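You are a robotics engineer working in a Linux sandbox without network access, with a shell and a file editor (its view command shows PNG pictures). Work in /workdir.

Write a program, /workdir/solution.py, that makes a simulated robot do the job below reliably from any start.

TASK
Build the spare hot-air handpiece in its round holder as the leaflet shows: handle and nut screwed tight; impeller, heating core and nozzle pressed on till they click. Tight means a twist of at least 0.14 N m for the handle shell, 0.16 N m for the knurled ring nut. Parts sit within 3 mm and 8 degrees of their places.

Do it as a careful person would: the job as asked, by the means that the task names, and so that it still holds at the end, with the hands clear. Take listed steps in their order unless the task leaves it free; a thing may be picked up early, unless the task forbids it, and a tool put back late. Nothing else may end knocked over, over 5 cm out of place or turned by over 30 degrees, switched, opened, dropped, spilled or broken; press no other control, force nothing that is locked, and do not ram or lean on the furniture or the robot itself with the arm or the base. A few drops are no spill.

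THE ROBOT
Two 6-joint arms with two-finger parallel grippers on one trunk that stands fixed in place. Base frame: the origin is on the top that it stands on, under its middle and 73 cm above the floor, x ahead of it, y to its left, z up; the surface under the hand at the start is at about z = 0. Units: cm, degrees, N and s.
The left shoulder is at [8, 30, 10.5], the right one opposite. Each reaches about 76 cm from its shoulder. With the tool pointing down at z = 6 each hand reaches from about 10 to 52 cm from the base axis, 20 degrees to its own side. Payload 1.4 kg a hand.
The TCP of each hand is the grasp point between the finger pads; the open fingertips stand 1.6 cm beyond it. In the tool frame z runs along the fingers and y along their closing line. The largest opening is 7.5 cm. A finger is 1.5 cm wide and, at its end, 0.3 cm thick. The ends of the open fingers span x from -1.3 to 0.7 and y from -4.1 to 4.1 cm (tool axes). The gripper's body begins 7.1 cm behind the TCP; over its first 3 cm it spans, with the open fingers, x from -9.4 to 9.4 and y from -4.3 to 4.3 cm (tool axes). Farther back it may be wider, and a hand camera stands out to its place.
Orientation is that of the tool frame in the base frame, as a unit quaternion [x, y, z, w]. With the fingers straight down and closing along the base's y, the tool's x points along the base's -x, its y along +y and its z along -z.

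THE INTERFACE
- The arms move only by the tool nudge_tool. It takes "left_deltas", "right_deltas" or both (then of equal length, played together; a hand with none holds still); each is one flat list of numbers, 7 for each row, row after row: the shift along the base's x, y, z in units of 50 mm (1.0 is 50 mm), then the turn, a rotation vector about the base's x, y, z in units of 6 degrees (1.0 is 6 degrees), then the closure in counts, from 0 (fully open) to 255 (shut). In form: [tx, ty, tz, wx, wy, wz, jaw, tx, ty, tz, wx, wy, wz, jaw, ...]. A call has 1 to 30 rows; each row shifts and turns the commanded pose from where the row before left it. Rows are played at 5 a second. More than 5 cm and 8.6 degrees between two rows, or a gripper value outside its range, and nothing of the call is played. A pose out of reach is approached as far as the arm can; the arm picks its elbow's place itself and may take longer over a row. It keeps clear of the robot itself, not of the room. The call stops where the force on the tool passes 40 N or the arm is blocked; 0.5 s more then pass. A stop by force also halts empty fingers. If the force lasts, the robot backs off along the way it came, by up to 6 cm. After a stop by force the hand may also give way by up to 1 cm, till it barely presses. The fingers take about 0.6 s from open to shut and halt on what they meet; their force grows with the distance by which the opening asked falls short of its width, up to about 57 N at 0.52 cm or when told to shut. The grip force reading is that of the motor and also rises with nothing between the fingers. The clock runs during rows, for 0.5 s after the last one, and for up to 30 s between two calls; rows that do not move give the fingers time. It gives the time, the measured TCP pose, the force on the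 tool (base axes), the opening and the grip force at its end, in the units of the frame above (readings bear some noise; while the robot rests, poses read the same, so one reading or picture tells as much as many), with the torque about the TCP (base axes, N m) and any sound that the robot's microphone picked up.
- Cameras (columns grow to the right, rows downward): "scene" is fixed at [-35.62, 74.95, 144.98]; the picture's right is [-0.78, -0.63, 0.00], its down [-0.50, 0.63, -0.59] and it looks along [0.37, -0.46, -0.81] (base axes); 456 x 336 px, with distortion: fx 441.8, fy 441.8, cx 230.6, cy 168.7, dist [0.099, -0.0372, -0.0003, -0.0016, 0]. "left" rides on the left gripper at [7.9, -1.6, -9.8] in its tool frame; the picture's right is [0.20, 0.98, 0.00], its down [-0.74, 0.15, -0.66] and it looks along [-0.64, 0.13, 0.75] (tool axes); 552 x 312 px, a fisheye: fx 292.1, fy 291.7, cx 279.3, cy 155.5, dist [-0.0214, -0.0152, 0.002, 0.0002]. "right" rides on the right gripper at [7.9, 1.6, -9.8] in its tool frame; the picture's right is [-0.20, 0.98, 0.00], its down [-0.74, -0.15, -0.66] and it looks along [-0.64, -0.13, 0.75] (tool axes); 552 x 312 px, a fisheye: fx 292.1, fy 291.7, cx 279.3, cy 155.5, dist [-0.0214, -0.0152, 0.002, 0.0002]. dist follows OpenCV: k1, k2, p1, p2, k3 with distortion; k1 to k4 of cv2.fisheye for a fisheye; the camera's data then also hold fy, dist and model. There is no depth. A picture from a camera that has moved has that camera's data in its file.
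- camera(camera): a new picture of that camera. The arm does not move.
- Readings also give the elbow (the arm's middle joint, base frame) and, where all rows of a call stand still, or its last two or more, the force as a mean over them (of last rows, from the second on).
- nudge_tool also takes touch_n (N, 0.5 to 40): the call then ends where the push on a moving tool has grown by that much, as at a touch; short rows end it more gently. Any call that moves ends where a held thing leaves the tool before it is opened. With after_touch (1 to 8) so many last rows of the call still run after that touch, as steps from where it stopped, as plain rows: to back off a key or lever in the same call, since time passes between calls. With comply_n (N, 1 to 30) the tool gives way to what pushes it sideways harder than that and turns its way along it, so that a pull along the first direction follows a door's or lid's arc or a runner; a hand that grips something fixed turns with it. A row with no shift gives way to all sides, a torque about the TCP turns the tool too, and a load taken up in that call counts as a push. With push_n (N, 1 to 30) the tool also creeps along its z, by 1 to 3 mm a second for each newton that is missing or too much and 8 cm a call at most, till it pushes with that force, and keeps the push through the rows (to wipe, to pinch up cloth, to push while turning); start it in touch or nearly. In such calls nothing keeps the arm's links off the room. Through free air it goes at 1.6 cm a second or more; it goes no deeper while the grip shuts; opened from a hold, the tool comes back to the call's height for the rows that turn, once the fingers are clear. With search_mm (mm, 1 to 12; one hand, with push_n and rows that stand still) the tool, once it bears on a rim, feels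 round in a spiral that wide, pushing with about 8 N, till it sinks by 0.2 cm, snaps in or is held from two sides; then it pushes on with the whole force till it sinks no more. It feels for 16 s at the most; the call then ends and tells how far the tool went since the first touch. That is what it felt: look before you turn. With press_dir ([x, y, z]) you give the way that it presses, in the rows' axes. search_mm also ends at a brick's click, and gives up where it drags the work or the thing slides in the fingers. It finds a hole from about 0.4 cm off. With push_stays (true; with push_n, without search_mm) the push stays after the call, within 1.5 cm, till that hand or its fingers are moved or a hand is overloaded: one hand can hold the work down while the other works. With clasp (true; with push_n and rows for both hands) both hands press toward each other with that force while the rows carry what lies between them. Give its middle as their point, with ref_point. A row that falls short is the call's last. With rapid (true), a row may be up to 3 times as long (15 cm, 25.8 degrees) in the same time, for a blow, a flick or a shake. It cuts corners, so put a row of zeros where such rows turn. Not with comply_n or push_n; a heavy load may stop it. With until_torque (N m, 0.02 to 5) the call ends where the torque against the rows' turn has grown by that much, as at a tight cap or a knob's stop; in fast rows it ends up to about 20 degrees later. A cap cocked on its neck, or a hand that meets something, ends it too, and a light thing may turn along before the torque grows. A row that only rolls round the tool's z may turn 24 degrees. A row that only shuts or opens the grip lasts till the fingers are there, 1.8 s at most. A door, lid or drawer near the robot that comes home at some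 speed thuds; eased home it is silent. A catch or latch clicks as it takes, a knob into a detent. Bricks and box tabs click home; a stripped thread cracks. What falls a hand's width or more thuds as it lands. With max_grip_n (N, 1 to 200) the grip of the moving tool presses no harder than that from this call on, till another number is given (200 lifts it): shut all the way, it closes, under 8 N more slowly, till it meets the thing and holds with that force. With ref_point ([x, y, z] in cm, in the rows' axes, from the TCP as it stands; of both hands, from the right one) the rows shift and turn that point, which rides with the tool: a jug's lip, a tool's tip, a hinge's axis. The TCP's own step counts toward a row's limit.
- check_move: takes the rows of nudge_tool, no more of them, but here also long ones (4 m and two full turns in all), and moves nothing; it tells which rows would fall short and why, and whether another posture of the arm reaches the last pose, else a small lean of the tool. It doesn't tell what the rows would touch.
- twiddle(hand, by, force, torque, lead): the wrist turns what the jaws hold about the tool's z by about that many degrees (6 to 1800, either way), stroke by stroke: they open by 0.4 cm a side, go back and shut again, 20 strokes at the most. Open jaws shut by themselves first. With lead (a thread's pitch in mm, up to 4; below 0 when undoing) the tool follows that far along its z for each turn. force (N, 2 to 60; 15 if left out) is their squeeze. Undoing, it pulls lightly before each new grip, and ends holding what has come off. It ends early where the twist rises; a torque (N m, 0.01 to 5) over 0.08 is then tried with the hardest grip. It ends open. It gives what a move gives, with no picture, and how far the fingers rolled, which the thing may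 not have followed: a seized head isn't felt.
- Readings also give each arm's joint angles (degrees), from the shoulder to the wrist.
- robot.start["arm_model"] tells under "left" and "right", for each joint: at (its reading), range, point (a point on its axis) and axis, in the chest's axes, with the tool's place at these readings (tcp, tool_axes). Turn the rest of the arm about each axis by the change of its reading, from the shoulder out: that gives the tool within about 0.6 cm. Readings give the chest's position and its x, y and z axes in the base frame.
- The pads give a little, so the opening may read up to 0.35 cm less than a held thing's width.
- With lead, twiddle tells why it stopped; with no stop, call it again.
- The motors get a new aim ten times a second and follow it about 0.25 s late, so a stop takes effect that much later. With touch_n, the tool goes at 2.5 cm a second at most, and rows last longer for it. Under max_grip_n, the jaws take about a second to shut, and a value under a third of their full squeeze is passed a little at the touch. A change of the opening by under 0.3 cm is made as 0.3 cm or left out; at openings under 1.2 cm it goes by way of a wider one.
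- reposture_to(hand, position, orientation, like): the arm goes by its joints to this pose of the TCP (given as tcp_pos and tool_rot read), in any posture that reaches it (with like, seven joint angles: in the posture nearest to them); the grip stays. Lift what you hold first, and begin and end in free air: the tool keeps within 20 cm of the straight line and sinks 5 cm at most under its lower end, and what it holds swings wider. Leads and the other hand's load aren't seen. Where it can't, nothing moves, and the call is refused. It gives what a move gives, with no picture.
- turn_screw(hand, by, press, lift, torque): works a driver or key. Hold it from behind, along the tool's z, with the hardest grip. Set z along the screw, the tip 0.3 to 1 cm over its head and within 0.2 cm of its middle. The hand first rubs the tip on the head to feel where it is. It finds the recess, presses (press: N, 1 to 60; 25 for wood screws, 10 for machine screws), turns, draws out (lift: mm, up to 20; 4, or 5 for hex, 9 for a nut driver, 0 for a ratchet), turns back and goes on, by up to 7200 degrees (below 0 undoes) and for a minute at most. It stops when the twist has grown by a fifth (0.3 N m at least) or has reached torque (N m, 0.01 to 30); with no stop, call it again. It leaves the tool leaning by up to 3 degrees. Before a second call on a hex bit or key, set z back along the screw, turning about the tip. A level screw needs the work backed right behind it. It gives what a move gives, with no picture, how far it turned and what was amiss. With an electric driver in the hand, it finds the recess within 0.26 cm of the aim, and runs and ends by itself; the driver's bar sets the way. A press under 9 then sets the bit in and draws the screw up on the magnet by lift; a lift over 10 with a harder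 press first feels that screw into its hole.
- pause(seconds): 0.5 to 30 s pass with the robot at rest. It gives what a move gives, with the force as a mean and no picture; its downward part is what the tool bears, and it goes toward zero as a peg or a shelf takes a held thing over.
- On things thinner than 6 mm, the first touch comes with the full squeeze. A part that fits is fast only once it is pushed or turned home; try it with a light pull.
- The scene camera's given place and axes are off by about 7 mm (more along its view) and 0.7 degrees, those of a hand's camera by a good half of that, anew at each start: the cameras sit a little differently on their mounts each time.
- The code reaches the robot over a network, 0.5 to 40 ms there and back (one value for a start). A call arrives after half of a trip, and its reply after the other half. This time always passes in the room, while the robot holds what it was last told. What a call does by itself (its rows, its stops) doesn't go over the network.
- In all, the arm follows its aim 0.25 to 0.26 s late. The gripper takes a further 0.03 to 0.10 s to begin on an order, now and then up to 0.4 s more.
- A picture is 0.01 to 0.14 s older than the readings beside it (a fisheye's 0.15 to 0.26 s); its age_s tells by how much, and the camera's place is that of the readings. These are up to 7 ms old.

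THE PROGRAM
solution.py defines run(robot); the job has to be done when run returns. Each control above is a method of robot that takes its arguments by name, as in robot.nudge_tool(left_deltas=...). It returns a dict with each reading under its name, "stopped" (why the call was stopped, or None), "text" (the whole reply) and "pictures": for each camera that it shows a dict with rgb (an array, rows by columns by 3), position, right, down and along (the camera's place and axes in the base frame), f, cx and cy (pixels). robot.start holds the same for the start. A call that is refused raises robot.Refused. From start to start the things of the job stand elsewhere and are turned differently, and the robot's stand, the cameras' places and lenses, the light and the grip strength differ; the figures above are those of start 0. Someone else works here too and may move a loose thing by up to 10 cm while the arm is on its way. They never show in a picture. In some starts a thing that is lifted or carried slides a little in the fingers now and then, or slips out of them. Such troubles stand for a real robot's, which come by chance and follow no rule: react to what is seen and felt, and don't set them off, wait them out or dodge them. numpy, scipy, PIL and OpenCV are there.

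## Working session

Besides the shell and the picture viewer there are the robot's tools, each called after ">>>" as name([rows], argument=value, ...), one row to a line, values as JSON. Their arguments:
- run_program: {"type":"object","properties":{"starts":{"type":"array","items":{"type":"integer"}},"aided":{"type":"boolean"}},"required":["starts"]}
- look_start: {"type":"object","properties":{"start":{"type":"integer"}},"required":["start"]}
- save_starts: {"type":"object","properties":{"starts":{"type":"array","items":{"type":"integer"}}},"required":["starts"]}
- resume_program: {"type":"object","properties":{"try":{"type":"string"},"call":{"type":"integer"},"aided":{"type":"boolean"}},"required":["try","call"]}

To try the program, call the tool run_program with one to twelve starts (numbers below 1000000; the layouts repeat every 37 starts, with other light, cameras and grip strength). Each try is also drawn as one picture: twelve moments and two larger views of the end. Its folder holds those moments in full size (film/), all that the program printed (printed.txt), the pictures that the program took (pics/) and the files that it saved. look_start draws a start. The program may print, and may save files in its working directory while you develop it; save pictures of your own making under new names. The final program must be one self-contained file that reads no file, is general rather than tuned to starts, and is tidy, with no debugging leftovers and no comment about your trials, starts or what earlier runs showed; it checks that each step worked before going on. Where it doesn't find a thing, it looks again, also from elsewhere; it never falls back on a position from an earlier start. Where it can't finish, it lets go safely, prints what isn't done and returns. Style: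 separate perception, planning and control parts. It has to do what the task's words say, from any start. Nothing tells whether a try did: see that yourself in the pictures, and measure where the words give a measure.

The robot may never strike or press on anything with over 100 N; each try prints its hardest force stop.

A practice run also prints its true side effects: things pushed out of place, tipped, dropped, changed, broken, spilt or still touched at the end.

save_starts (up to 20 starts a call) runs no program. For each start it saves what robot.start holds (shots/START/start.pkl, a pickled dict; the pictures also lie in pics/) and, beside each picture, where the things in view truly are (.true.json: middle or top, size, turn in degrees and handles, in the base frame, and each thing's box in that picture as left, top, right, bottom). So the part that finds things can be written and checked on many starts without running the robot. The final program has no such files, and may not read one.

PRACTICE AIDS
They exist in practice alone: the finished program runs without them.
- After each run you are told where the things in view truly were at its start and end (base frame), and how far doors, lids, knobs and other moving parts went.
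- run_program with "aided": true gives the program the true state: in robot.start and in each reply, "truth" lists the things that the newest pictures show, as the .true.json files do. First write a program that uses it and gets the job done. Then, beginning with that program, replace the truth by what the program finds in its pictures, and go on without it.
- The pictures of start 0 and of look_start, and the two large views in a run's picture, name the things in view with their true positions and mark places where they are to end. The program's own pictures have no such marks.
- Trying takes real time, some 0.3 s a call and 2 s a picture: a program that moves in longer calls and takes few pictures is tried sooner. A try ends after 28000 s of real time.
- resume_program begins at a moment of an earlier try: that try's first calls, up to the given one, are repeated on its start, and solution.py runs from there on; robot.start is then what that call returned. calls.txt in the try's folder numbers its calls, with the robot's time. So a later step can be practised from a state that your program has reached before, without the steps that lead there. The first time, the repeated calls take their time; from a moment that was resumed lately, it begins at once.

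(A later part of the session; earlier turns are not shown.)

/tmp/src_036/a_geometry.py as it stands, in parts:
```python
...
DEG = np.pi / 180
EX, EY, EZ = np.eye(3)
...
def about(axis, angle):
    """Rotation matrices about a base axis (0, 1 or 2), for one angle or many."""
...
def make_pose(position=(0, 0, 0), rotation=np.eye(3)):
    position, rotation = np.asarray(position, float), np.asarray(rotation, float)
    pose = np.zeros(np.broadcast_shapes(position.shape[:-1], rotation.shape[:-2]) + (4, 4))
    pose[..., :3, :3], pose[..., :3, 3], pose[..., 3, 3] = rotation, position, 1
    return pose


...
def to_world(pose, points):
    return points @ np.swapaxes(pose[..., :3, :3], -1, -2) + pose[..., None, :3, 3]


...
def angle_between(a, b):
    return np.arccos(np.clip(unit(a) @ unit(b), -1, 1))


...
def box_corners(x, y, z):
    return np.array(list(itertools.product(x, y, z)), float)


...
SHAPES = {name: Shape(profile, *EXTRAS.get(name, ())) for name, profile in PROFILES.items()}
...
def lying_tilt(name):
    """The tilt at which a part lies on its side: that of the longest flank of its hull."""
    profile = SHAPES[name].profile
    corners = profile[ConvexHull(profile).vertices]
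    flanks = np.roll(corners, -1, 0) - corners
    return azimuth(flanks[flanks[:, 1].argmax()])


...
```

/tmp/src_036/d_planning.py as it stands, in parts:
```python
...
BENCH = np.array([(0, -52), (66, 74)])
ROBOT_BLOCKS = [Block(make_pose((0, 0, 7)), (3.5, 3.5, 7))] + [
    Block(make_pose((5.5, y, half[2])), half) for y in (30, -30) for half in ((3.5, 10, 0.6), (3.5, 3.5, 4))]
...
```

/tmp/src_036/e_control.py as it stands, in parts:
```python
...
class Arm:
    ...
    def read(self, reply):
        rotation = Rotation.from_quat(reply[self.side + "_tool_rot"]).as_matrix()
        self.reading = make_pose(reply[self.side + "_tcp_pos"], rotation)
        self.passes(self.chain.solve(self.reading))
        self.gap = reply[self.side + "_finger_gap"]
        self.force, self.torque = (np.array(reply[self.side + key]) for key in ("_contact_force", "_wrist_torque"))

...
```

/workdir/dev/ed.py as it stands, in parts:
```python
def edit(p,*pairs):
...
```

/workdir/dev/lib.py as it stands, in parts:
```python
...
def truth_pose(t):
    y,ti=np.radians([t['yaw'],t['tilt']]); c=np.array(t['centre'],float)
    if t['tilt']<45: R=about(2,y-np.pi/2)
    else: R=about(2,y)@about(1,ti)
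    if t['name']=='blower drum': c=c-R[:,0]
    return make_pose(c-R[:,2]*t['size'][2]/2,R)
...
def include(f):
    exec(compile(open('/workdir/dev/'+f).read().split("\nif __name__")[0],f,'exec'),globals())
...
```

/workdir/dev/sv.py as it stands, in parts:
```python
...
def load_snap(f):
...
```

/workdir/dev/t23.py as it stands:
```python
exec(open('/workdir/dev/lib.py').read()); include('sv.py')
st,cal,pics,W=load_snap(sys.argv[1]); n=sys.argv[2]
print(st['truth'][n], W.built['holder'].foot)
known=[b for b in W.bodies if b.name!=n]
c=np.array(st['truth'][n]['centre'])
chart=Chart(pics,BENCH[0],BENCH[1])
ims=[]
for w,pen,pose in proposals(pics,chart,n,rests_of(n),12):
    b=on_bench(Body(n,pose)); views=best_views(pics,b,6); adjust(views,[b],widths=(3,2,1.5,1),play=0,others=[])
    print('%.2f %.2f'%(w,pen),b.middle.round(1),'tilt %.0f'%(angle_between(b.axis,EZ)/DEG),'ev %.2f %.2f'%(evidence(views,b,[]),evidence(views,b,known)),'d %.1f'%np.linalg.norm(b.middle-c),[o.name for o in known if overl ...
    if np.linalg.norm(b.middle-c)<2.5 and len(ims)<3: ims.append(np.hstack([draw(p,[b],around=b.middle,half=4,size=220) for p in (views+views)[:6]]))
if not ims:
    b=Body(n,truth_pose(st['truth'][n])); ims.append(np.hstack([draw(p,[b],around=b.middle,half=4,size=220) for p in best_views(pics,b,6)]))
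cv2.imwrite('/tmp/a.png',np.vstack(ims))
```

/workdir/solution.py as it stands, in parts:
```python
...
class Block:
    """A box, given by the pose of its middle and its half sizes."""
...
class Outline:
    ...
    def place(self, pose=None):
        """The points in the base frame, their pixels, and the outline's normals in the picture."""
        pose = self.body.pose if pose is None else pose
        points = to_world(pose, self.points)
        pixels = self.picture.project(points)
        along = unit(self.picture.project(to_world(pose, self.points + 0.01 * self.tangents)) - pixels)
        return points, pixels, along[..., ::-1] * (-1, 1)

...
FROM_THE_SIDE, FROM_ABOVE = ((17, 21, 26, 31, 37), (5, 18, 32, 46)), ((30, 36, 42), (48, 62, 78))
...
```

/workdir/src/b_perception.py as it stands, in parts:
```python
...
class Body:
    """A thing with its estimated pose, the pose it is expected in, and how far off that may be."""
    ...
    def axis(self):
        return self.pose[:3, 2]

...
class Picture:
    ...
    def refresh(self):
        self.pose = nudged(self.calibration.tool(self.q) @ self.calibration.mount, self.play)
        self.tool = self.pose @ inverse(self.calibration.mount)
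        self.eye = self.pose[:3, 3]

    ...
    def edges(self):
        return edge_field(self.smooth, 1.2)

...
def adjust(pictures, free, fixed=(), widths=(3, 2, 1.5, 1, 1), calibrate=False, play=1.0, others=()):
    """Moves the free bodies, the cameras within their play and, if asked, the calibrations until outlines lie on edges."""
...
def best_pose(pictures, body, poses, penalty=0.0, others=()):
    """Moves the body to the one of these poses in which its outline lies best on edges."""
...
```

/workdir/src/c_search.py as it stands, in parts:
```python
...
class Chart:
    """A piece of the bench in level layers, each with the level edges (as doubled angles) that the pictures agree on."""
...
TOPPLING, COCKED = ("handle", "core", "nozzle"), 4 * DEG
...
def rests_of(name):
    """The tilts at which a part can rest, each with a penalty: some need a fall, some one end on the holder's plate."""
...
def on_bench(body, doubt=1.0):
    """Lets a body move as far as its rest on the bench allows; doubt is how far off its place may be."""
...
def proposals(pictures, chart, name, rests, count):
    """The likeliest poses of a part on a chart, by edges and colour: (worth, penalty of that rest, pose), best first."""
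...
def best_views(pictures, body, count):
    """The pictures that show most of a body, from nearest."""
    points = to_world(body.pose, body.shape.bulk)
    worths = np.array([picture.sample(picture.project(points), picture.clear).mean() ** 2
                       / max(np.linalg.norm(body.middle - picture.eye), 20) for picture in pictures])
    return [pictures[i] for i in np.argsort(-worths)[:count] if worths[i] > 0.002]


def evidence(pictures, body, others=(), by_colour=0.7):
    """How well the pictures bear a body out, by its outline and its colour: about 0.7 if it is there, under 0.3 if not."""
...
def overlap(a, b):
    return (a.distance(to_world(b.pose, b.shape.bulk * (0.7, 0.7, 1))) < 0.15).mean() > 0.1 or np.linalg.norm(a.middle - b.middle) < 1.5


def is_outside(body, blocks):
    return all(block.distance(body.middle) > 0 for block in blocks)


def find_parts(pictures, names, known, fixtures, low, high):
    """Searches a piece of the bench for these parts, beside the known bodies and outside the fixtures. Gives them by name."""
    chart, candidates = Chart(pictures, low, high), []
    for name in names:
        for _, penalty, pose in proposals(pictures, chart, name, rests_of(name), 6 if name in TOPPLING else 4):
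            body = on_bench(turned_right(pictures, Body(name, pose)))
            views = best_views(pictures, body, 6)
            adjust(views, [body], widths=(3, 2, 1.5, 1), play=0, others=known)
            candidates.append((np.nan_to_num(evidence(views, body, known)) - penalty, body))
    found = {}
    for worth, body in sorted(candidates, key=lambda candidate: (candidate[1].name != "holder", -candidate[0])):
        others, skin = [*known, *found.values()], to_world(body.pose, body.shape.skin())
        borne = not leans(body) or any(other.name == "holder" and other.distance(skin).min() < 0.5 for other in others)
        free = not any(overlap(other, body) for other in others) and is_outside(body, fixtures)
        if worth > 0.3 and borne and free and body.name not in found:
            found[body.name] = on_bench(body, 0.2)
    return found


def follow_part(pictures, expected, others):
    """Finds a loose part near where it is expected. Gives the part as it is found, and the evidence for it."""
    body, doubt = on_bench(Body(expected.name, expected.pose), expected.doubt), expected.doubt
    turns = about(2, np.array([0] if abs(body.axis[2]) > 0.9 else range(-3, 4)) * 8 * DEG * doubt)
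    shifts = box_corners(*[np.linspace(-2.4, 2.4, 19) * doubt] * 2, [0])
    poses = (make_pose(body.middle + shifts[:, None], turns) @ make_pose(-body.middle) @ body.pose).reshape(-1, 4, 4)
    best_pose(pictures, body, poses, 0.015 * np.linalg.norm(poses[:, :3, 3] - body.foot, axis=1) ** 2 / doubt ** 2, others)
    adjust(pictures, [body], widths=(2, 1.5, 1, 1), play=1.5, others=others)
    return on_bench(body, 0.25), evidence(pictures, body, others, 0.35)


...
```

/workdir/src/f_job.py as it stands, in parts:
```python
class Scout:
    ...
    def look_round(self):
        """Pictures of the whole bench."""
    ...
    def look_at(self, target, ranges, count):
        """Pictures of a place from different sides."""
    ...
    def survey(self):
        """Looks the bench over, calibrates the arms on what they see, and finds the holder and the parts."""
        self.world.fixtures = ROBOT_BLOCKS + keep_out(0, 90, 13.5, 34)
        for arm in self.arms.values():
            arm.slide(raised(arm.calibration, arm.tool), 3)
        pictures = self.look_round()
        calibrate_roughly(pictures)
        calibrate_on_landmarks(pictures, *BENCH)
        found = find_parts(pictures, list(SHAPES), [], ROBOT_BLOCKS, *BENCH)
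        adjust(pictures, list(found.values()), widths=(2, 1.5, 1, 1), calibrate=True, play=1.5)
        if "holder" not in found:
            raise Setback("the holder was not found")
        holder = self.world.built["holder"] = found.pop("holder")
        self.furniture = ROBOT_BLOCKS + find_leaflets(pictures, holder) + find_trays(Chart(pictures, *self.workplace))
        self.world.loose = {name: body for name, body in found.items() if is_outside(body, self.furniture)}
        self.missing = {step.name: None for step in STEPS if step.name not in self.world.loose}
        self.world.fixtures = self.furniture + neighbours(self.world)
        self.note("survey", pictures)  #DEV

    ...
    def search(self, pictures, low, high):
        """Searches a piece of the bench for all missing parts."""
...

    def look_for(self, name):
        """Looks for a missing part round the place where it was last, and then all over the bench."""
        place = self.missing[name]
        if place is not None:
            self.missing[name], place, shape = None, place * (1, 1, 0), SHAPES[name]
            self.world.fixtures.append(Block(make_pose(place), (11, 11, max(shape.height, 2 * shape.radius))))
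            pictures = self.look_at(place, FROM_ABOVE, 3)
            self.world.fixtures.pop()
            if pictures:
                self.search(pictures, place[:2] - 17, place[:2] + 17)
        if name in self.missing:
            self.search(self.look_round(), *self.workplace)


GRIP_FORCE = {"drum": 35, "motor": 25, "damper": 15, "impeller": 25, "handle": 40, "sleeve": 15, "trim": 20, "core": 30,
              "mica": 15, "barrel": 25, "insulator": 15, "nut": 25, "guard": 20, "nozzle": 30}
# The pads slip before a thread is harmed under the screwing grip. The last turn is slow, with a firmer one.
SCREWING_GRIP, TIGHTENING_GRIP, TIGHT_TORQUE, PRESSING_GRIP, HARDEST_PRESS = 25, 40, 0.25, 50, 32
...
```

View /tmp/a.png

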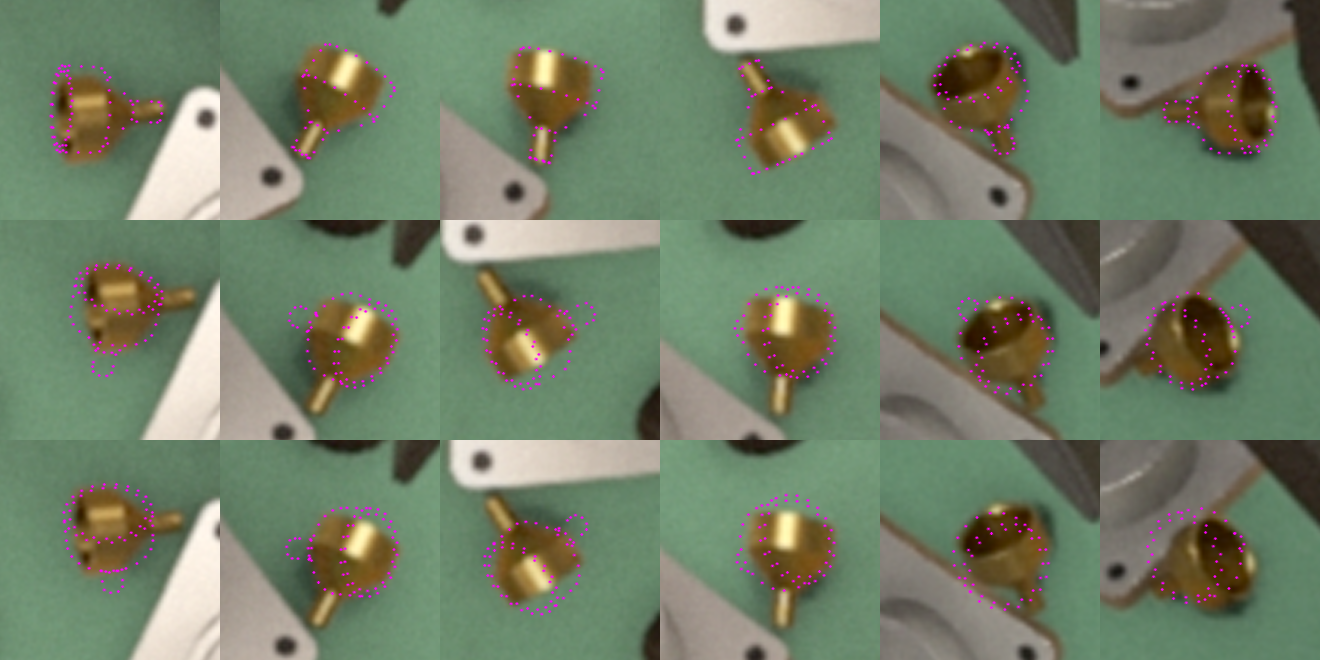

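```bash
cd /workdir && python - <<'EOF'
exec(open('dev/ed.py').read())
edit('c_search.py',('''def find_parts(pictures''','''def try_nearby(pictures, body, doubt, others):
    """Shifts and turns a part on the bench, within the doubt about its place, to where it lies best on edges."""
    turns = about(2, np.array([0] if abs(body.axis[2]) > 0.9 else range(-3, 4)) * 8 * DEG * doubt)
    shifts = box_corners(*[np.linspace(-2.4, 2.4, 19) * doubt] * 2, [0])
    poses = (make_pose(body.middle + shifts[:, None], turns) @ make_pose(-body.middle) @ body.pose).reshape(-1, 4, 4)
    best_pose(pictures, body, poses, 0.015 * np.linalg.norm(poses[:, :3, 3] - body.foot, axis=1) ** 2 / doubt ** 2, others)


def find_parts(pictures'''),
(('''    body, doubt = on_bench(Body(expected.name''','''    adjust(pictures, [body], widths=(2, 1.5, 1, 1), play=1.5, others=others)'''),'''    body = on_bench(Body(expected.name, expected.pose), expected.doubt)
    try_nearby(pictures, body, expected.doubt, others)
'''))
EOF
sed -n '/^def follow_part/,/^def find_on/p' src/c_search.py; cat dev/ed.py
cat > dev/t24.py <<'EOF'
exec(open('/workdir/dev/lib.py').read()); include('sv.py')
n='nozzle'
for f in sorted(glob.glob('runs/03[56]_start*/*survey*.pkl'))[int(sys.argv[1])::2]:
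    st,cal,pics,W=load_snap(f)
    known=[b for b in W.bodies if b.name!=n]
    T=truth_pose(st['truth'][n]); c=to_world(T,SHAPES[n].height/2*EZ)[0]
    off=np.median([W.loose[k].middle-to_world(truth_pose(st['truth'][k]),SHAPES[k].height/2*EZ)[0] for k in W.loose if k in st['truth']],0); c=c+off
    chart=Chart(pics,BENCH[0],BENCH[1]); R=[]
    for w,pen,pose in proposals(pics,chart,n,rests_of(n),10):
        r=[]
        for mode in (0,1,2):
            b=on_bench(Body(n,pose)); views=best_views(pics,b,6)
            if mode==1: try_nearby(views,b,0.3,[])
            adjust(views,[b],widths=(3,2,1.5,1) if mode!=1 else (2,1.5,1,1),play=0,others=[])
            if mode==2:
                for p in views: p.saved=p.play
                adjust(views,[b],widths=(2,1.5,1),play=1.5,others=[])
            ok=np.linalg.norm(b.middle-c)<0.7 and angle_between(b.axis,T[:3,2])<20*DEG
            free=not any(overlap(o,b) for o in known) and is_outside(b,W.fixtures[:8])
            r.append((np.nan_to_num(evidence(views,b,[]))-pen,ok,free))
            if mode==2:
                for p in views: p.play=p.saved; p.refresh()
        R.append(r)
    R=np.array(R,float)
    print(f[5:17],'tilt',st['truth'][n]['tilt'],'rank',np.flatnonzero(R[:,0,1])[:1],*['%.2f/%.2f'%((R[:,m,0]*R[:,m,1]).max(),(R[:,m,0]*(1-R[:,m,1])*R[:,m,2]).max()) for m in range(3)],flush=True)
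EOF
export OMP_NUM_THREADS=1 OPENBLAS_NUM_THREADS=1
(timeout 570 python dev/t24.py 0 > /tmp/o0 2>&1 &) ; timeout 570 python dev/t24.py 1 > /tmp/o1 2>&1; sleep 15; cat /tmp/o0 /tmp/o1
```

```text
def follow_part(pictures, expected, others):
    """Finds a loose part near where it is expected. Gives the part as it is found, and the evidence for it."""
    body = on_bench(Body(expected.name, expected.pose), expected.doubt)
    try_nearby(pictures, body, expected.doubt, others)
    adjust(pictures, [body], widths=(2, 1.5, 1, 1), play=1.5, others=others)
    return on_bench(body, 0.25), evidence(pictures, body, others, 0.35)


def find_on_stack(pictures, part, stack, heights, tilts):
def edit(p,*pairs):
    p='/workdir/src/'+p; s=open(p).read()
    for a,b in pairs:
        if isinstance(a,tuple):
            i=s.index(a[0]); j=s.index(a[1],i); s=s[:i]+b+s[j:]
        else:
            assert s.count(a)==1,(p,a,s.count(a)); s=s.replace(a,b)
    open(p,'w').write(s)
035_start1/s tilt 115 rank [1] 0.57/0.25 0.58/0.26 0.58/0.27
035_start12/ tilt 115 rank [0] 0.60/0.32 0.61/0.32 0.62/0.33
035_start16/ tilt 115 rank [0] 0.57/0.32 0.57/0.31 0.58/0.34
035_start3/s tilt 115 rank [5] 0.37/0.49 0.37/0.50 0.00/0.50
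035_start5/s tilt 115 rank [0] 0.58/0.32 0.58/0.33 0.58/0.35
035_start8/s tilt 115 rank [1] 0.60/0.29 0.60/0.30 0.62/0.33
036_start0/s tilt 115 rank [3] 0.56/0.37 0.57/0.37 0.56/0.39
036_start14/ tilt 115 rank [0] 0.54/0.27 0.54/0.27 0.54/0.33
036_start16/ tilt 115 rank [0] 0.56/0.32 0.57/0.32 0.57/0.34
036_start18/ tilt 115 rank [2] 0.52/0.42 0.51/0.41 0.53/0.43
036_start43/ tilt 98 rank [2] 0.57/0.31 0.57/0.31 0.58/0.32
036_start46/ tilt 115 rank [1] 0.60/0.27 0.60/0.29 0.60/0.37
035_start11/ tilt 115 rank [] 0.00/0.60 0.00/0.59 0.00/0.60
035_start13/ tilt 115 rank [3] 0.53/0.34 0.53/0.34 0.53/0.37
035_start2/s tilt 115 rank [1] 0.58/0.29 0.58/0.29 0.60/0.30
035_start4/s tilt 115 rank [1] 0.59/0.26 0.59/0.31 0.59/0.30
035_start7/s tilt 115 rank [1] 0.62/0.27 0.63/0.29 0.62/0.30
035_start9/s tilt 115 rank [1] 0.57/0.27 0.57/0.26 0.57/0.32
036_start10/ tilt 115 rank [0] 0.55/0.33 0.55/0.33 0.55/0.36
036_start15/ tilt 115 rank [3] 0.29/0.27 0.45/0.27 0.35/0.28
036_start17/ tilt 115 rank [0] 0.54/0.17 0.53/0.16 0.54/0.18
036_start19/ tilt 115 rank [0] 0.59/0.32 0.60/0.33 0.60/0.38
036_start44/ tilt 115 rank [1] 0.60/0.24 0.60/0.24 0.60/0.27
036_start53/ tilt 115 rank [0] 0.59/0.36 0.59/0.35 0.60/0.38
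```

```bash
cd /workdir && python - <<'EOF'
exec(open('dev/ed.py').read())
edit('c_search.py',('''6 if name in TOPPLING else 4):''','''9 if name in TOPPLING else 4):'''),
('''            views = best_views(pictures, body, 6)
            adjust(views, [body], widths=(3, 2, 1.5, 1), play=0, others=known)
''','''            views = best_views(pictures, body, 6)
            if abs(body.axis[2]) < 0.9:
                try_nearby(views, body, 0.3, known)
            adjust(views, [body], widths=(3, 2, 1.5, 1), play=0, others=known)
'''))
EOF
cat > dev/t25.py <<'EOF'
exec(open('/workdir/dev/lib.py').read()); include('sv.py')
import time
for f in sorted(glob.glob('runs/03[56]_start*/*survey*.pkl'))[int(sys.argv[1])::2]:
    st,cal,pics,W=load_snap(f); t=time.time()
    # back to the state before the last adjustment
    for p in pics: p.play=np.zeros(6); p.refresh()
    found=find_parts(pics,list(SHAPES),[],ROBOT_BLOCKS,*BENCH)
    E={k:found[k].middle-to_world(truth_pose(st['truth'][k]),SHAPES[k].height/2*EZ)[0] for k in found if k in st['truth']}
    off=np.median(list(E.values()),0)
    bad=[(k,(e-off).round(1),round(angle_between(found[k].axis,truth_pose(st['truth'][k])[:3,2])/DEG)) for k,e in E.items() if np.linalg.norm(e-off)>0.7 or angle_between(found[k].axis,truth_pose(st['truth'][k])[:3,2])>10*DEG]
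    print(f[5:17],'%.0f s'%(time.time()-t),'missing',[k for k in SHAPES if k not in found],bad,flush=True)
EOF
export OMP_NUM_THREADS=1 OPENBLAS_NUM_THREADS=1
(timeout 570 python dev/t25.py 0 > /tmp/o0 2>&1 &) ; timeout 570 python dev/t25.py 1 > /tmp/o1 2>&1; sleep 5; cat /tmp/o0 /tmp/o1
```

```text
035_start1/s 23 s missing [] []
035_start12/ 23 s missing [] []
035_start16/ 22 s missing ['handle'] []
035_start3/s 23 s missing [] [('impeller', array([-0.9,  0.4, -0. ]), 0), ('mica', array([ 0.9, -0.1,  0. ]), 0), ('nozzle', array([ 0.8, -0.4,  0.1]), 5)]
035_start5/s 24 s missing [] [('drum', array([-0.7,  0.7,  0. ]), 0)]
035_start8/s 23 s missing [] []
036_start0/s 23 s missing [] []
036_start14/ 23 s missing [] []
036_start16/ 22 s missing [] []
036_start18/ 24 s missing [] []
036_start43/ 23 s missing [] []
036_start46/ 22 s missing [] [('guard', array([ 0.7, -0.1, -0. ]), 0)]
035_start11/ 23 s missing [] [('mica', array([-0.9,  0. , -0. ]), 0), ('barrel', array([-0.8,  0.7,  0. ]), 0), ('nozzle', array([-1.2, -0.2,  0. ]), 2), ('core', array([-0.8, -0.5, -0. ]), 2), ('trim', array([ 0.8, -0.3, -0. ]), 0), ('drum', array([ 0.8,  0.7, -0. ]), 0), ('damper', array([ 1.7, -0. ,  0. ]), 0), ('motor', array([ 1.4, -0.2, -0. ]), 0), ('handle', array([1.4, 0.4, 0.1]), 2)]
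035_start13/ 23 s missing [] []
035_start2/s 22 s missing [] []
035_start4/s 23 s missing [] []
035_start7/s 23 s missing [] [('drum', array([-0.4,  0.7,  0. ]), 0)]
035_start9/s 23 s missing [] [('guard', array([ 0.8, -0.1, -0. ]), 0)]
036_start10/ 22 s missing [] []
036_start15/ 23 s missing [] []
036_start17/ 22 s missing [] []
036_start19/ 23 s missing [] [('impeller', array([-0.8,  0.3,  0. ]), 0), ('sleeve', array([-0.8, -0. , -0. ]), 0), ('damper', array([-0.8, -0.2, -0. ]), 0)]
036_start44/ 24 s missing [] [('drum', array([-0.3,  0.6, -0. ]), 0)]
036_start53/ 23 s missing [] []
```

```bash
cd /workdir && grep -E "survey" runs/035_start16/log.txt | cut -c1-200; export OMP_NUM_THREADS=1 OPENBLAS_NUM_THREADS=1; sed -i 's/views=best_views(pics,b,6); adjust/views=best_views(pics,b,6); abs(b.axis[2])<.9 and try_nearby(views,b,0.3,[]); adjust/' dev/t23.py; python dev/t23.py 'runs/035_start16/*survey*' handle
```

```text
74 t=91 w=275 survey holder [ 26.9  -11.38  -0.01] missing [] furniture 8
{'name': 'handle shell', 'centre': [11.6, 5.7, 2.3], 'size': [5.6, 5.6, 13.1], 'yaw': -62.0, 'tilt': 98, 'foot_top_z': [-1.3, 6.0]} [ 26.9  -11.38  -0.01]
0.33 0.00 [10.5  5.5  2.3] tilt 97 ev 0.55 0.55 d 1.1 []
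0.25 0.06 [10.5  5.5  2.3] tilt 97 ev 0.54 0.54 d 1.1 []
0.19 0.06 [10.5  5.5  2.3] tilt 97 ev 0.54 0.54 d 1.1 []
0.12 0.00 [ 20.6 -30.8   6.6] tilt 0 ev 0.04 0.03 d 37.8 ['drum']
0.10 0.00 [  5.3 -30.4   6.6] tilt 0 ev 0.34 0.34 d 36.9 []
0.09 0.00 [  5.5 -28.4   6.6] tilt 0 ev 0.16 0.16 d 34.9 []
0.03 0.00 [0.3 2.  2.4] tilt 98 ev 0.03 0.03 d 11.9 []
0.02 0.00 [9.7 8.5 2.4] tilt 97 ev 0.05 0.05 d 3.4 []
0.02 0.00 [0.4 1.9 6.5] tilt 0 ev 0.07 0.07 d 12.5 []
0.01 0.06 [9.9 8.7 2.6] tilt 94 ev 0.08 0.08 d 3.5 []
0.00 0.00 [  7.1 -27.1   2.4] tilt 97 ev 0.07 0.07 d 33.1 []
0.00 0.00 [8.3 9.6 6.6] tilt 0 ev 0.02 0.02 d 6.6 []
```

```bash
cd /workdir && cat > /tmp/t.py <<'EOF'
exec(open('/workdir/dev/lib.py').read()); include('sv.py')
st,cal,pics,W=load_snap('runs/035_start16/*survey*')
for p in pics: p.play=np.zeros(6); p.refresh()
_ov=overlap
def overlap(a,b):
    r=_ov(a,b)
    if r and b.name=='handle': print('overlap',a.name,a.middle,b.middle)
    return r
_ev=evidence
def evidence(p,b,o=(),c=0.7):
    r=_ev(p,b,o,c)
    if b.name=='handle' or r>0.45 and np.linalg.norm(b.middle-(10.5,5.5,2))<8: print(b.name,b.middle,angle_between(b.axis,EZ)/DEG,lying_tilt(b.name)/DEG,r)
    return r
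found=find_parts(pics,list(SHAPES),[],ROBOT_BLOCKS,*BENCH)
print({k:b.middle for k,b in found.items()})
EOF
export OMP_NUM_THREADS=1 OPENBLAS_NUM_THREADS=1; python /tmp/t.py
```

```text
handle [10.56  5.45  2.31] 96.88714428554674 97.76516601842535 0.2912894913395907
handle [10.8   5.53  2.54] 94.0806362321031 97.76516601842535 0.24631967904009688
handle [11.24  6.04  2.65] 100.06496518770659 97.76516601842535 0.13037386143785204
handle [ 20.59 -30.81   6.55] 0.017685583843591333 97.76516601842535 0.04923095172341327
handle [  5.13 -30.1    6.55] 0.0066600367655263336 97.76516601842535 0.17515847627135753
handle [  5.52 -28.36   6.55] 0.003628032527969915 97.76516601842535 0.14116901213758193
handle [8.19 9.52 6.55] 0.021726824314520488 97.76516601842535 0.022152819210797953
handle [9.83 8.28 2.39] 97.56458358991756 97.76516601842535 0.0729017434170702
handle [0.19 1.38 6.55] 0.03911015670684033 97.76516601842535 0.05733380229012307
overlap drum [ 20.58 -30.76   1.97] [ 20.59 -30.81   6.55]
{'holder': array([ 26.91, -11.3 ,   1.34]), 'insulator': array([36.73, -4.51,  0.39]), 'impeller': array([13.16, 19.75,  0.71]), 'guard': array([ 36.6 , -16.17,   1.57]), 'mica': array([ 24.16, -19.68,   2.5 ]), 'barrel': array([ 38.35, -29.85,   3.69]), 'motor': array([ 31.43, -25.79,   2.61]), 'drum': array([ 20.58, -30.76,   1.97]), 'nut': array([24.8 , -3.79,  1.34]), 'trim': array([34.95,  2.58,  0.62]), 'damper': array([16.99, -7.77,  1.39]), 'nozzle': array([ 17.74, -14.2 ,   1.16]), 'sleeve': array([37.21, 15.18,  2.51]), 'core': array([23.63,  6.46,  0.88])}
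```

```bash
cd /workdir && sed -n 330,660p src/d_planning.py
```

```text
        tools = shifted(tool, np.linspace(height, step.mouth + 0.6 - step.rest, 4)[:, None] * EZ)
        clear = skin.room(world, tools, 0, skin.needs, [step.name]) >= 0.3 * skin.needs
        if height >= planned and clear.all() and calibration.chain.room(calibration.solve(tools)).min() > DEG:
            return height
    return None


def free_spots(world, name, count=4):
    """Places on the bench near the holder where there is room to set a part down."""
    holder = world.built["holder"].foot
    grid = holder + box_corners(np.arange(-19, 12, 2), np.arange(-26, 27, 2), [0])
    room = [np.hypot(*(grid - body.middle)[:, :2].T) - body.shape.reach for body in world.bodies if body.name != name]
    room = np.min(room + [block.distance(grid + h * EZ) - 1 for block in world.fixtures for h in (2, 10)], 0)
    worth = np.minimum(room, 9) - 0.12 * np.linalg.norm(grid - holder * (0.9, 0.5, 0), axis=1)
    worth[room < SHAPES[name].reach + 1] = -np.inf
    spots = []
    while len(spots) < count and np.isfinite(worth.max()):
        spots.append(grid[worth.argmax()])
        worth[np.linalg.norm(grid - spots[-1], axis=1) < 10] = -np.inf
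    return spots


class Relay:
    """A part set down on a free spot, standing or lying, so that it can be taken again with another grip or hand."""

    def __init__(self, world, calibrations, name, spot, lying):
        grips, index = grips_of(name)[0], np.arange(len(SPINS))
        self.columns = (index[:, None] * (not lying) + index) % len(SPINS)
        settled = [resting(name, lying_tilt(name)) @ SPINS[roll] for roll in (0, 12)] if lying else [np.eye(4)]
        leaning = [resting(name, lean * DEG) for lean in (10, -10, 20, -20, 30, -30)] if name == "nozzle" and not lying else []
        self.poses, self.costs = {}, {}
        for move, choices in (("take", settled), ("put", settled + leaning)):
            steepness = np.minimum(-(np.array(choices) @ grips[:, None])[..., 2, 2], 0.75)
            self.poses[move] = make_pose(spot) @ SPINS @ np.array(choices)[steepness.argmax(1), None]
            self.costs[move] = self.costs["take"] if move == "put" and not leaning else {
                side: bench_costs(world, calibration, name, self.poses[move] @ grips[:, None], open_gap(name))
                for side, calibration in calibrations.items()}

    def pose(self, grip, spin, end):
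        return self.poses["put"][grip, self.columns[spin, end]]

    def by_heading(self, move, side):
        """Costs by grip, by the grip's spin on the part, and by the part's heading on the spot."""
        return self.costs[move][side][:, self.columns]

    def onward(self, ahead):
        """From what lies ahead of each grip and spin once the part is taken again, the same for setting it down here."""
        taken = np.min([(self.by_heading("take", side) + costs[..., None]).min((0, 1)) for side, costs in ahead.items()], 0)
        return {side: self.by_heading("put", side) + taken + RELAY_COST for side in ahead}


class Transfers:
    """The search for a loose part's next move."""

    def __init__(self, world, calibrations, name):
        self.world, self.calibrations, self.name = world, calibrations, name
        self.grips, self.grip_costs = grips_of(name)
        self.clear = clear_grips(name)
        self.picks = {side: pick_costs(world, calibration, world.loose[name], self.clear)
                      for side, calibration in calibrations.items()}
        self.ahead = dict.fromkeys(calibrations, np.inf)
        self.best = Transfer(np.inf, *[None] * 6)

    def consider(self, side, costs, goal, early=None):
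        """Takes in the costs, by grip, spin and heading, of what may follow a pick; goal gives the part's pose for them."""
        picks, ways = self.picks[side]
        self.ahead[side] = np.minimum(self.ahead[side], costs.min(2) + self.grip_costs[:, None])
        total = (picks + self.grip_costs[:, None])[..., None] + costs
        grip, spin, end = np.unravel_index(total.argmin(), total.shape)
        if total[grip, spin, end] < self.best.cost:
            skew, roll, gap = ways[grip, spin]
            spun = make_pose(rotation=about(2, roll)) @ SPINS[spin]
            self.best = Transfer(total[grip, spin, end], side, spun @ self.grips[grip], skew, gap,
                                 goal(grip, spin, end) @ inverse(spun), None if early is None else early[grip, end])

    def consider_stack(self, step, within_reach):
        """Considers the grips that can, or those that cannot, be had on the part as it lies."""
        for side, calibration in self.calibrations.items():
            grips = np.isfinite(self.picks[side][0]).any(1) == within_reach
            places, early = place_costs(self.world, calibration, step, grips[:, None] & self.clear)
            self.consider(side, np.where(np.eye(len(SPINS)) + (self.name != "drum"), places[:, None], np.inf),
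                          lambda grip, spin, end: rest_pose(self.world, step) @ SPINS[end], early)

    def consider_relays(self, relays):
        for relay, onward in [(relay, relay.onward(self.ahead)) for relay in relays]:
            for side, costs in onward.items():
                self.consider(side, costs, relay.pose)

    def relays(self, lying):
        return [Relay(self.world, self.calibrations, self.name, spot, lying) for spot in free_spots(self.world, self.name)]

    def to_stack(self, step):
        """The move to the stack, or to the first of up to two relays that open a way there."""
        self.consider_stack(step, True)
        if self.best.cost > RELAY_COST + 7:
            self.consider_stack(step, False)
            relays = self.relays(False)
            self.consider_relays(relays)
            if self.best.cost > 2 * RELAY_COST + 7:
                self.consider_relays(relays + self.relays(True))
        return self.best

    def aside(self):
        """The move to any free spot."""
        self.ahead = dict.fromkeys(self.ahead, np.zeros((len(self.grips), len(SPINS))))
        self.consider_relays(self.relays(abs(self.world.loose[self.name].axis[2]) < 0.6))
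        return self.best


def lowest_fingertip(tools, gap):
    return to_world(tools, np.vstack([to_world(frame, FINGER_TIP.corners) for frame in finger_frames(gap)]))[..., 2].min(-1)


def plan_set_down(world, calibration, name, grip):
    """Tool poses, best first, with which a part that is held with this grip can be set down on the bench, or just above it."""
    lean = min(0.6 * np.arctan(2 * SHAPES[name].radius_at(0, 0.3) / SHAPES[name].height), 30 * DEG)
    tilts, gap = np.r_[0, lean / 2, lean, lying_tilt(name)], open_gap(name)
    rests = np.array([SPINS[::2, None] @ resting(name, tilt) @ SPINS for tilt in tilts])
    tools = make_pose(np.reshape(free_spots(world, name, 6), (-1, 1, 1, 1, 3))) @ rests @ grip
    lifts = np.maximum(0.2 - lowest_fingertip(tools, gap), 0)
    tools = shifted(tools, lifts[..., None] * EZ)
    costs = bench_costs(world, calibration, name, tools, gap) + np.array([0, 8, 16, 5])[:, None, None] + 10 * lifts
    return tools[np.isfinite(costs)][np.argsort(costs[np.isfinite(costs)])]


def world_at(world, step):
    """The world as it will be when the turn of a later step has come."""
    later = World()
    later.fixtures, later.built, later.loose = world.fixtures, dict(world.built), dict(world.loose)
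    for earlier in STEPS[:STEPS.index(step)]:
        later.loose.pop(earlier.name, None)
        later.build(earlier, earlier.seat)
    return later


def plan_strokes(world, calibrations, body):
    """How to screw a part on: the cost, the arm, and its tool poses in the part's frame from a stroke's start to its end."""
    grips, grip_costs = grips_of(body.name)
    tools, gap, plans = body.pose @ SPINS @ grips[:, None], open_gap(body.name, 0.55), []
    for side, calibration in calibrations.items():
        stations = [(shifted(tools, -0.3 * EZ), gap), (backed_off(tools, 2), gap), (backed_off(tools, BACK_OFF), gap)]
        costs = path_cost(world, calibration, tools[..., 2, 2] < -0.2, stations, [body.name])
        for count in range(3, 10):
            spans = (np.arange(len(SPINS))[:, None] - np.arange(count)) % len(SPINS)
            rolls = np.abs(np.diff(calibration.solve(tools)[..., 5][:, spans], axis=2)).max(2)
            total = np.where(rolls < 1, costs[:, spans].mean(2) + grip_costs[:, None] + 24 / count, np.inf)
            grip, first = np.unravel_index(total.argmin(), total.shape)
            plans.append((total[grip, first], side, SPINS[spans[first]] @ grips[grip]))
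    return min(plans, key=lambda plan: plan[0])


def plan_press(world, calibrations, body):
    """How to press a part home with a stiff arm: the cost, the arm, and its tool pose in the part's frame."""
    grips, grip_costs = grips_of(body.name)
    tools, gap, plans = body.pose @ SPINS @ grips[:, None], open_gap(body.name, 0.55), []
    for side, calibration in calibrations.items():
        stations = [(shifted(tools, -0.2 * EZ), gap), (backed_off(tools, 2), gap), (backed_off(tools, 3.5), gap)]
        costs = path_cost(world, calibration, tools[..., 2, 2] < -0.2, stations, [body.name])
        total = costs + grip_costs[:, None] + press_cost(calibration, tools)
        grip, spin = np.unravel_index(total.argmin(), total.shape)
        plans.append((total[grip, spin], side, SPINS[spin] @ grips[grip]))
    return min(plans, key=lambda plan: plan[0])


def viewpoints(calibration, target, distances, elevations):
    """Reachable tool poses whose camera has the target in the clear part of its picture, with their costs."""
    aims = about(0, np.array([-9, -9, -9, -17]) * DEG) @ about(1, np.array([0, -22, 22, 0]) * DEG)
    bearing, elevation, roll = box_corners(np.arange(24) * 15, elevations, np.arange(18) * 20).T * DEG
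    toward = about(2, bearing) @ about(1, np.pi / 2 + elevation) @ about(2, roll)
    cameras = make_pose(target - np.reshape(distances, (-1, 1, 1, 1)) * toward[:, None, :, 2], toward[:, None] @ aims)
    tools = cameras.reshape(-1, 4, 4) @ inverse(calibration.mount)
    cost = posture_cost(calibration, tools) + 0.2 * (np.arange(len(tools)) % len(aims) > 0)
    return tools[np.isfinite(cost)], cost[np.isfinite(cost)]


def room_for(world, calibration, q, gap, other, load=None):
    """The room round an arm in these postures: from the things, from the other arm's spheres, and round its load."""
    frames = calibration.frames(q)
    tools = frames[:, 6]
    room = hand_skin(calibration.side, round(gap, 1)).room(world, tools, 0, 3.5).min(1)
    room = np.minimum(room, link_room(world, frames) + 0.5)
    if load is not None:
        room = np.minimum(room, world.distance(to_world(tools, load), horizon=3.5).min(1))
    room = np.minimum(room, body_room(calibration, q, gap) + 2.0)
    return np.minimum(room, arms_apart(np.concatenate([link_spheres(frames), hand_spheres(tools, calibration.side)], 1), other) - 1.8)


JOINT_LEVERS = np.array([40, 35, 30, 24, 20, 13.0])


def way(a, b):
    return np.linalg.norm((b - a) * JOINT_LEVERS, axis=-1)


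def between(a, b, spacing):
    return a + (b - a) * np.linspace(0, 1, int(way(a, b) / spacing) + 2)[:, None]


def via_postures(calibration, start, goal, count, generator):
    """Postures that a route may pass: its ends and blends of them, raised, drawn in or backed off."""
    share = generator.choice([0.0, 1.0, 0.25, 0.5, 0.75], (count, 1), p=[0.29, 0.29, 0.14, 0.14, 0.14])
    tools = calibration.tool(start + share * (goal - start))
    outward = unit((tools[:, :3, 3] - calibration.chain.base) * (1, 1, 0))
    size, up, out, back, lean = generator.uniform((0.1, -3, -20, 0, -0.4), (1, 22, 6, 10, 0.8), (count, 5)).T[..., None]
    shift = up * EZ + out * outward - back * tools[:, :3, 2] + generator.normal(0, 5, (count, 1)) * np.cross(EZ, outward)
    q = calibration.solve(make_pose(tools[:, :3, 3] + size * shift, turn(size * lean * np.cross(outward, EZ)) @ tools[:, :3, :3]))
    return q[(calibration.chain.room(q) > JOINT_ROOM) & (np.abs(q[:, 4]) < 75 * DEG)]


def plan_route(room, calibration, start, goal, barred):
    """Corners, in joint angles, of a free route that shuns the barred postures; near its ends it may be as close to
    things as the ends are."""
    ends, generator = np.array([start, goal]), np.random.default_rng(0)
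    end_room = np.minimum(room(ends) - 0.25, 2.0)

    def free(q):
        shuns = np.all([way(q, posture) > min(*way(ends, posture), 9) - 0.05 for posture in barred], 0)
        return shuns & (room(q) > np.minimum((end_room + 0.12 * way(q[:, None], ends)).min(1), margin))

    def open_way(a, b):
        return free(between(a, b, 1.5)).all()

    def grow(tree, via):
        branches = tree[:1] + sorted(tree[1:], key=lambda branch: way(branch[-1], via))[:2]
        grown = next(([branch + [via]] for branch in branches if open_way(branch[-1], via)), [])
        tree += grown
        return grown

    trees = [[[start]], [[goal]]]
    for count, margin in ((150, 2.5), (300, 2.0), (600, 1.3)):
        if open_way(start, goal):
            return ends
        vias = via_postures(calibration, start, goal, count, generator)
        for via in sorted(vias[free(vias)], key=lambda q: way(start, q) + way(q, goal)):
            reached = grow(trees[0], via) + grow(trees[1], via)
            if len(reached) == 2:
                rest, corners = reached[0][1:] + reached[1][-2::-1], [start]
                while rest:
                    last = next(i for i in reversed(range(len(rest))) if i == 0 or open_way(corners[-1], rest[i]))
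                    corners, rest = corners + [rest[last]], rest[last + 1:]
                return np.array(corners)
    return None


FROM_THE_SIDE, FROM_ABOVE = ((17, 21, 26, 31, 37), (5, 18, 32, 46)), ((30, 36, 42), (48, 62, 78))


def rings(centre, radius, heights):
    """Points on level rings at these heights above a place."""
    return (centre + radius * heading(np.arange(6) * np.pi / 3) + np.reshape(heights, (-1, 1, 1)) * EZ).reshape(-1, 3)


def hidden_share(calibration, tools, gap, points, hands):
    """For each tool pose, the share of the points that the camera's own hand, or one of the other hands, hides."""
    eyes = np.repeat((tools @ calibration.mount)[:, :3, 3], len(points), 0)
    hidden = hand_hides(np.eye(4), gap, calibration.mount[:3, 3], to_world(inverse(tools), points).reshape(-1, 3), 0.2)
    for tool, opening, side in hands:
        hidden |= hand_hides(tool, opening, eyes, np.tile(points, (len(tools), 1)), 0.1, side)
    return hidden.reshape(len(tools), len(points)).mean(1)


def plan_view(world, calibration, q_now, gap, points, others, ranges, across=(), hands=()):
    """A few postures, best first, from which an arm's camera sees the points, at one of the (distances, elevations).

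    others are spheres to keep clear of, across are directions that the line of sight should be square to,
    and hands are the (tool, opening, side) of hands that may hide the points.
    """
    target = points.mean(0)
    tools, cost = viewpoints(calibration, target, *ranges)
    sight, q = target - (tools @ calibration.mount)[:, :3, 3], calibration.solve(tools)
    cost = cost + np.linalg.norm(sight, axis=1) / 7 + way(q_now, q) / 100
    cost = cost + 7 * ((unit(sight) @ unit(np.reshape(across, (-1, 3))).T) ** 2).sum(1)
    lines = target - unit(sight)[:, None] * np.arange(5, 17, 1.5)[:, None]
    cost, total = cost + 6 * (world.distance(lines).min(1) < 0.7), np.full(len(cost), np.inf)
    for chunk in np.array_split(np.argsort(cost), len(cost) // 400 + 1):
        if (total < cost[chunk].min()).sum() > 12:
            break
        chunk = chunk[room_for(world, calibration, q[chunk], gap, others) > 3.2]
        total[chunk] = cost[chunk] + 9 * hidden_share(calibration, tools[chunk], gap, points, hands)
    postures = []
    while len(postures) < 4 and np.isfinite(total.min()):
        postures.append(q[total.argmin()])
        total[way(postures[-1], q) < 12] = np.inf
    return np.reshape(postures, (-1, 6))


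def parking(calibration):
    """Postures for an arm that is not needed: drawn in, high, and turned outward a little or more."""
    outward = np.sign(calibration.chain.base[1]) * np.array([20, 50, 80]) * DEG
    return calibration.solve(make_pose(calibration.chain.base + 21 * heading(outward) + 20 * EZ,
                                       about(2, outward) @ about(1, -22 * DEG) @ TOOL_DOWN))


# The first look round, for the left arm: each pass has the base joint's stations and the other five joints (degrees).
PASSES = [((70, 35, 0, -35, -68), (-7, 6, -12, 0, 0)),
          ((-48, -20, 8, 36, 64, 92), (-20, 34, -19, -44, 72)),
          ((50, 25, 0, -25, -50, -74), (-3, 18, -21, 47, -85))]
BENCH = np.array([(0, -52), (66, 74)])
ROBOT_BLOCKS = [Block(make_pose((0, 0, 7)), (3.5, 3.5, 7))] + [
    Block(make_pose((5.5, y, half[2])), half) for y in (30, -30) for half in ((3.5, 10, 0.6), (3.5, 3.5, 4))]


def keep_out(y, half_width, height, back):
    """Blocks over a stretch of the bench where things of this height may stand anywhere, and a leaflet along its back."""
    return [Block(make_pose((40, y, 0)), (36, half_width, height)),
            Block(make_pose((back, y, 0), about(1, LEAFLET_LEAN)) @ make_pose((10, 0, 15)), (10, half_width, 15))]


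def neighbours(world):
    """Blocks over the neighbours' places, which begin on both sides of the parts."""
    x, y, _ = world.built["holder"].foot
    edges = [(sign, max([sign * y + 47] + [sign * body.middle[1] + 8 for body in world.bodies])) for sign in (1, -1)]
    return [block for sign, edge in edges for block in keep_out(sign * (edge + 40), 40, 7.5, x + 6)]


def sweep(side):
    """The postures from which an arm first looks at the bench."""
    mirror = np.array([-1, 1, 1, 1, -1, -1]) if side == "right" else 1
    return np.array([(station, *joints) for stations, joints in PASSES for station in stations]) * mirror * DEG


def raised(calibration, tool):
    """A pose straight above a tool that points down, high enough to be over any part, and leaning so that it is in reach."""
    outward = unit((tool[:3, 3] - calibration.chain.base) * (1, 1, 0))
    return nudged(tool, np.r_[max(19 - tool[2, 3], 0) * EZ - 3 * outward, 22 * DEG * np.cross(outward, EZ)])
```

```bash
cd /workdir && python - <<'EOF'
exec(open('dev/ed.py').read())
edit('f_job.py',(('''    def look_for(self, name):''','''

GRIP_FORCE'''),'''    def look_over(self, name, place):
        """Searches round a place from above, keeping clear of wherever the part may stand there."""
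        self.world.fixtures.append(Block(make_pose(place), (11, 11, max(SHAPES[name].height, 2 * SHAPES[name].radius))))
        pictures = self.look_at(place, FROM_ABOVE, 3)
        self.world.fixtures.pop()
        if pictures:
            self.search(pictures, place[:2] - 17, place[:2] + 17)

    def look_for(self, name):
        """Looks for a missing part round the place where it was last, then all over the bench, then piece by piece."""
        place, self.missing[name] = self.missing[name], None
        if place is not None:
            self.look_over(name, place * (1, 1, 0))
        if name in self.missing:
            self.search(self.look_round(), *self.workplace)
        for aside in (0, 24, -24):
            if name in self.missing:
                self.look_over(name, self.world.built["holder"].foot + (-6, aside, 0))
'''),
('''        found = find_parts(pictures, list(SHAPES), [], ROBOT_BLOCKS, *BENCH)
        adjust(pictures, list(found.values()), widths=(2, 1.5, 1, 1), calibrate=True, play=1.5)
''','''        found = {}
        for _ in range(2):
            if len(found) < len(SHAPES):
                found |= find_parts(pictures, [name for name in SHAPES if name not in found], list(found.values()),
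                                    ROBOT_BLOCKS, *BENCH)
                adjust(pictures, list(found.values()), widths=(2, 1.5, 1, 1), calibrate=True, play=1.5)
'''))
EOF
grep -n "borne = " -B3 -A5 src/c_search.py; cat dev/full.py dev/mk.py; python dev/mk.py dev/full.py; python -c "import ast;ast.parse(open('solution.py').read())"; python --version
```

```text
272-    found = {}
273-    for worth, body in sorted(candidates, key=lambda candidate: (candidate[1].name != "holder", -candidate[0])):
274-        others, skin = [*known, *found.values()], to_world(body.pose, body.shape.skin())
275:        borne = not leans(body) or any(other.name == "holder" and other.distance(skin).min() < 0.5 for other in others)
276-        free = not any(overlap(other, body) for other in others) and is_outside(body, fixtures)
277-        if worth > 0.3 and borne and free and body.name not in found:
278-            found[body.name] = on_bench(body, 0.2)
279-    return found
280-
def run(robot):
    job=Job(Spy(robot))
    try:
        if STATE:
            load_state(job,STATE); job.survey=lambda: job.recover()
            do=job.do; done=list(job.done); job.done=[]
            job.do=lambda step: None if step.name in done else do(step)
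        job.run()
    except Exception:
        log('CRASH',traceback.format_exc()); snapshot(job,'crash')
    log('END',job.done[-1:],len(job.done),'t=%.0f w=%.0f'%(job.rig.robot.last['t'],time.time()-T0))
# usage: mk.py main.py [state.pkl]  -> builds solution.py for development
import sys,glob,pickle,numpy as np
src=''.join(open(f).read() for f in sorted(glob.glob('/workdir/src/[a-f]_*.py')))
lib=open('/workdir/dev/lib.py').read(); lib=lib[lib.index('LONG='):lib.index('def include')]
aid=open('/workdir/dev/aid.py').read().replace('#LIB',lib)
def plain(x):
    if isinstance(x,np.ndarray): return x.tolist()
    if isinstance(x,dict): return {k:plain(v) for k,v in x.items()}
    if isinstance(x,(list,tuple)): return [plain(v) for v in x]
    if isinstance(x,np.generic): return x.item()
    return x
st='STATE=%r\n'%(plain({k:v for k,v in pickle.load(open(sys.argv[2],'rb')).items() if k not in('pics','model','truth')}) if len(sys.argv)>2 else None)
open('/workdir/solution.py','w').write(src+aid+st+open(sys.argv[1]).read())
Python 3.13.15
```

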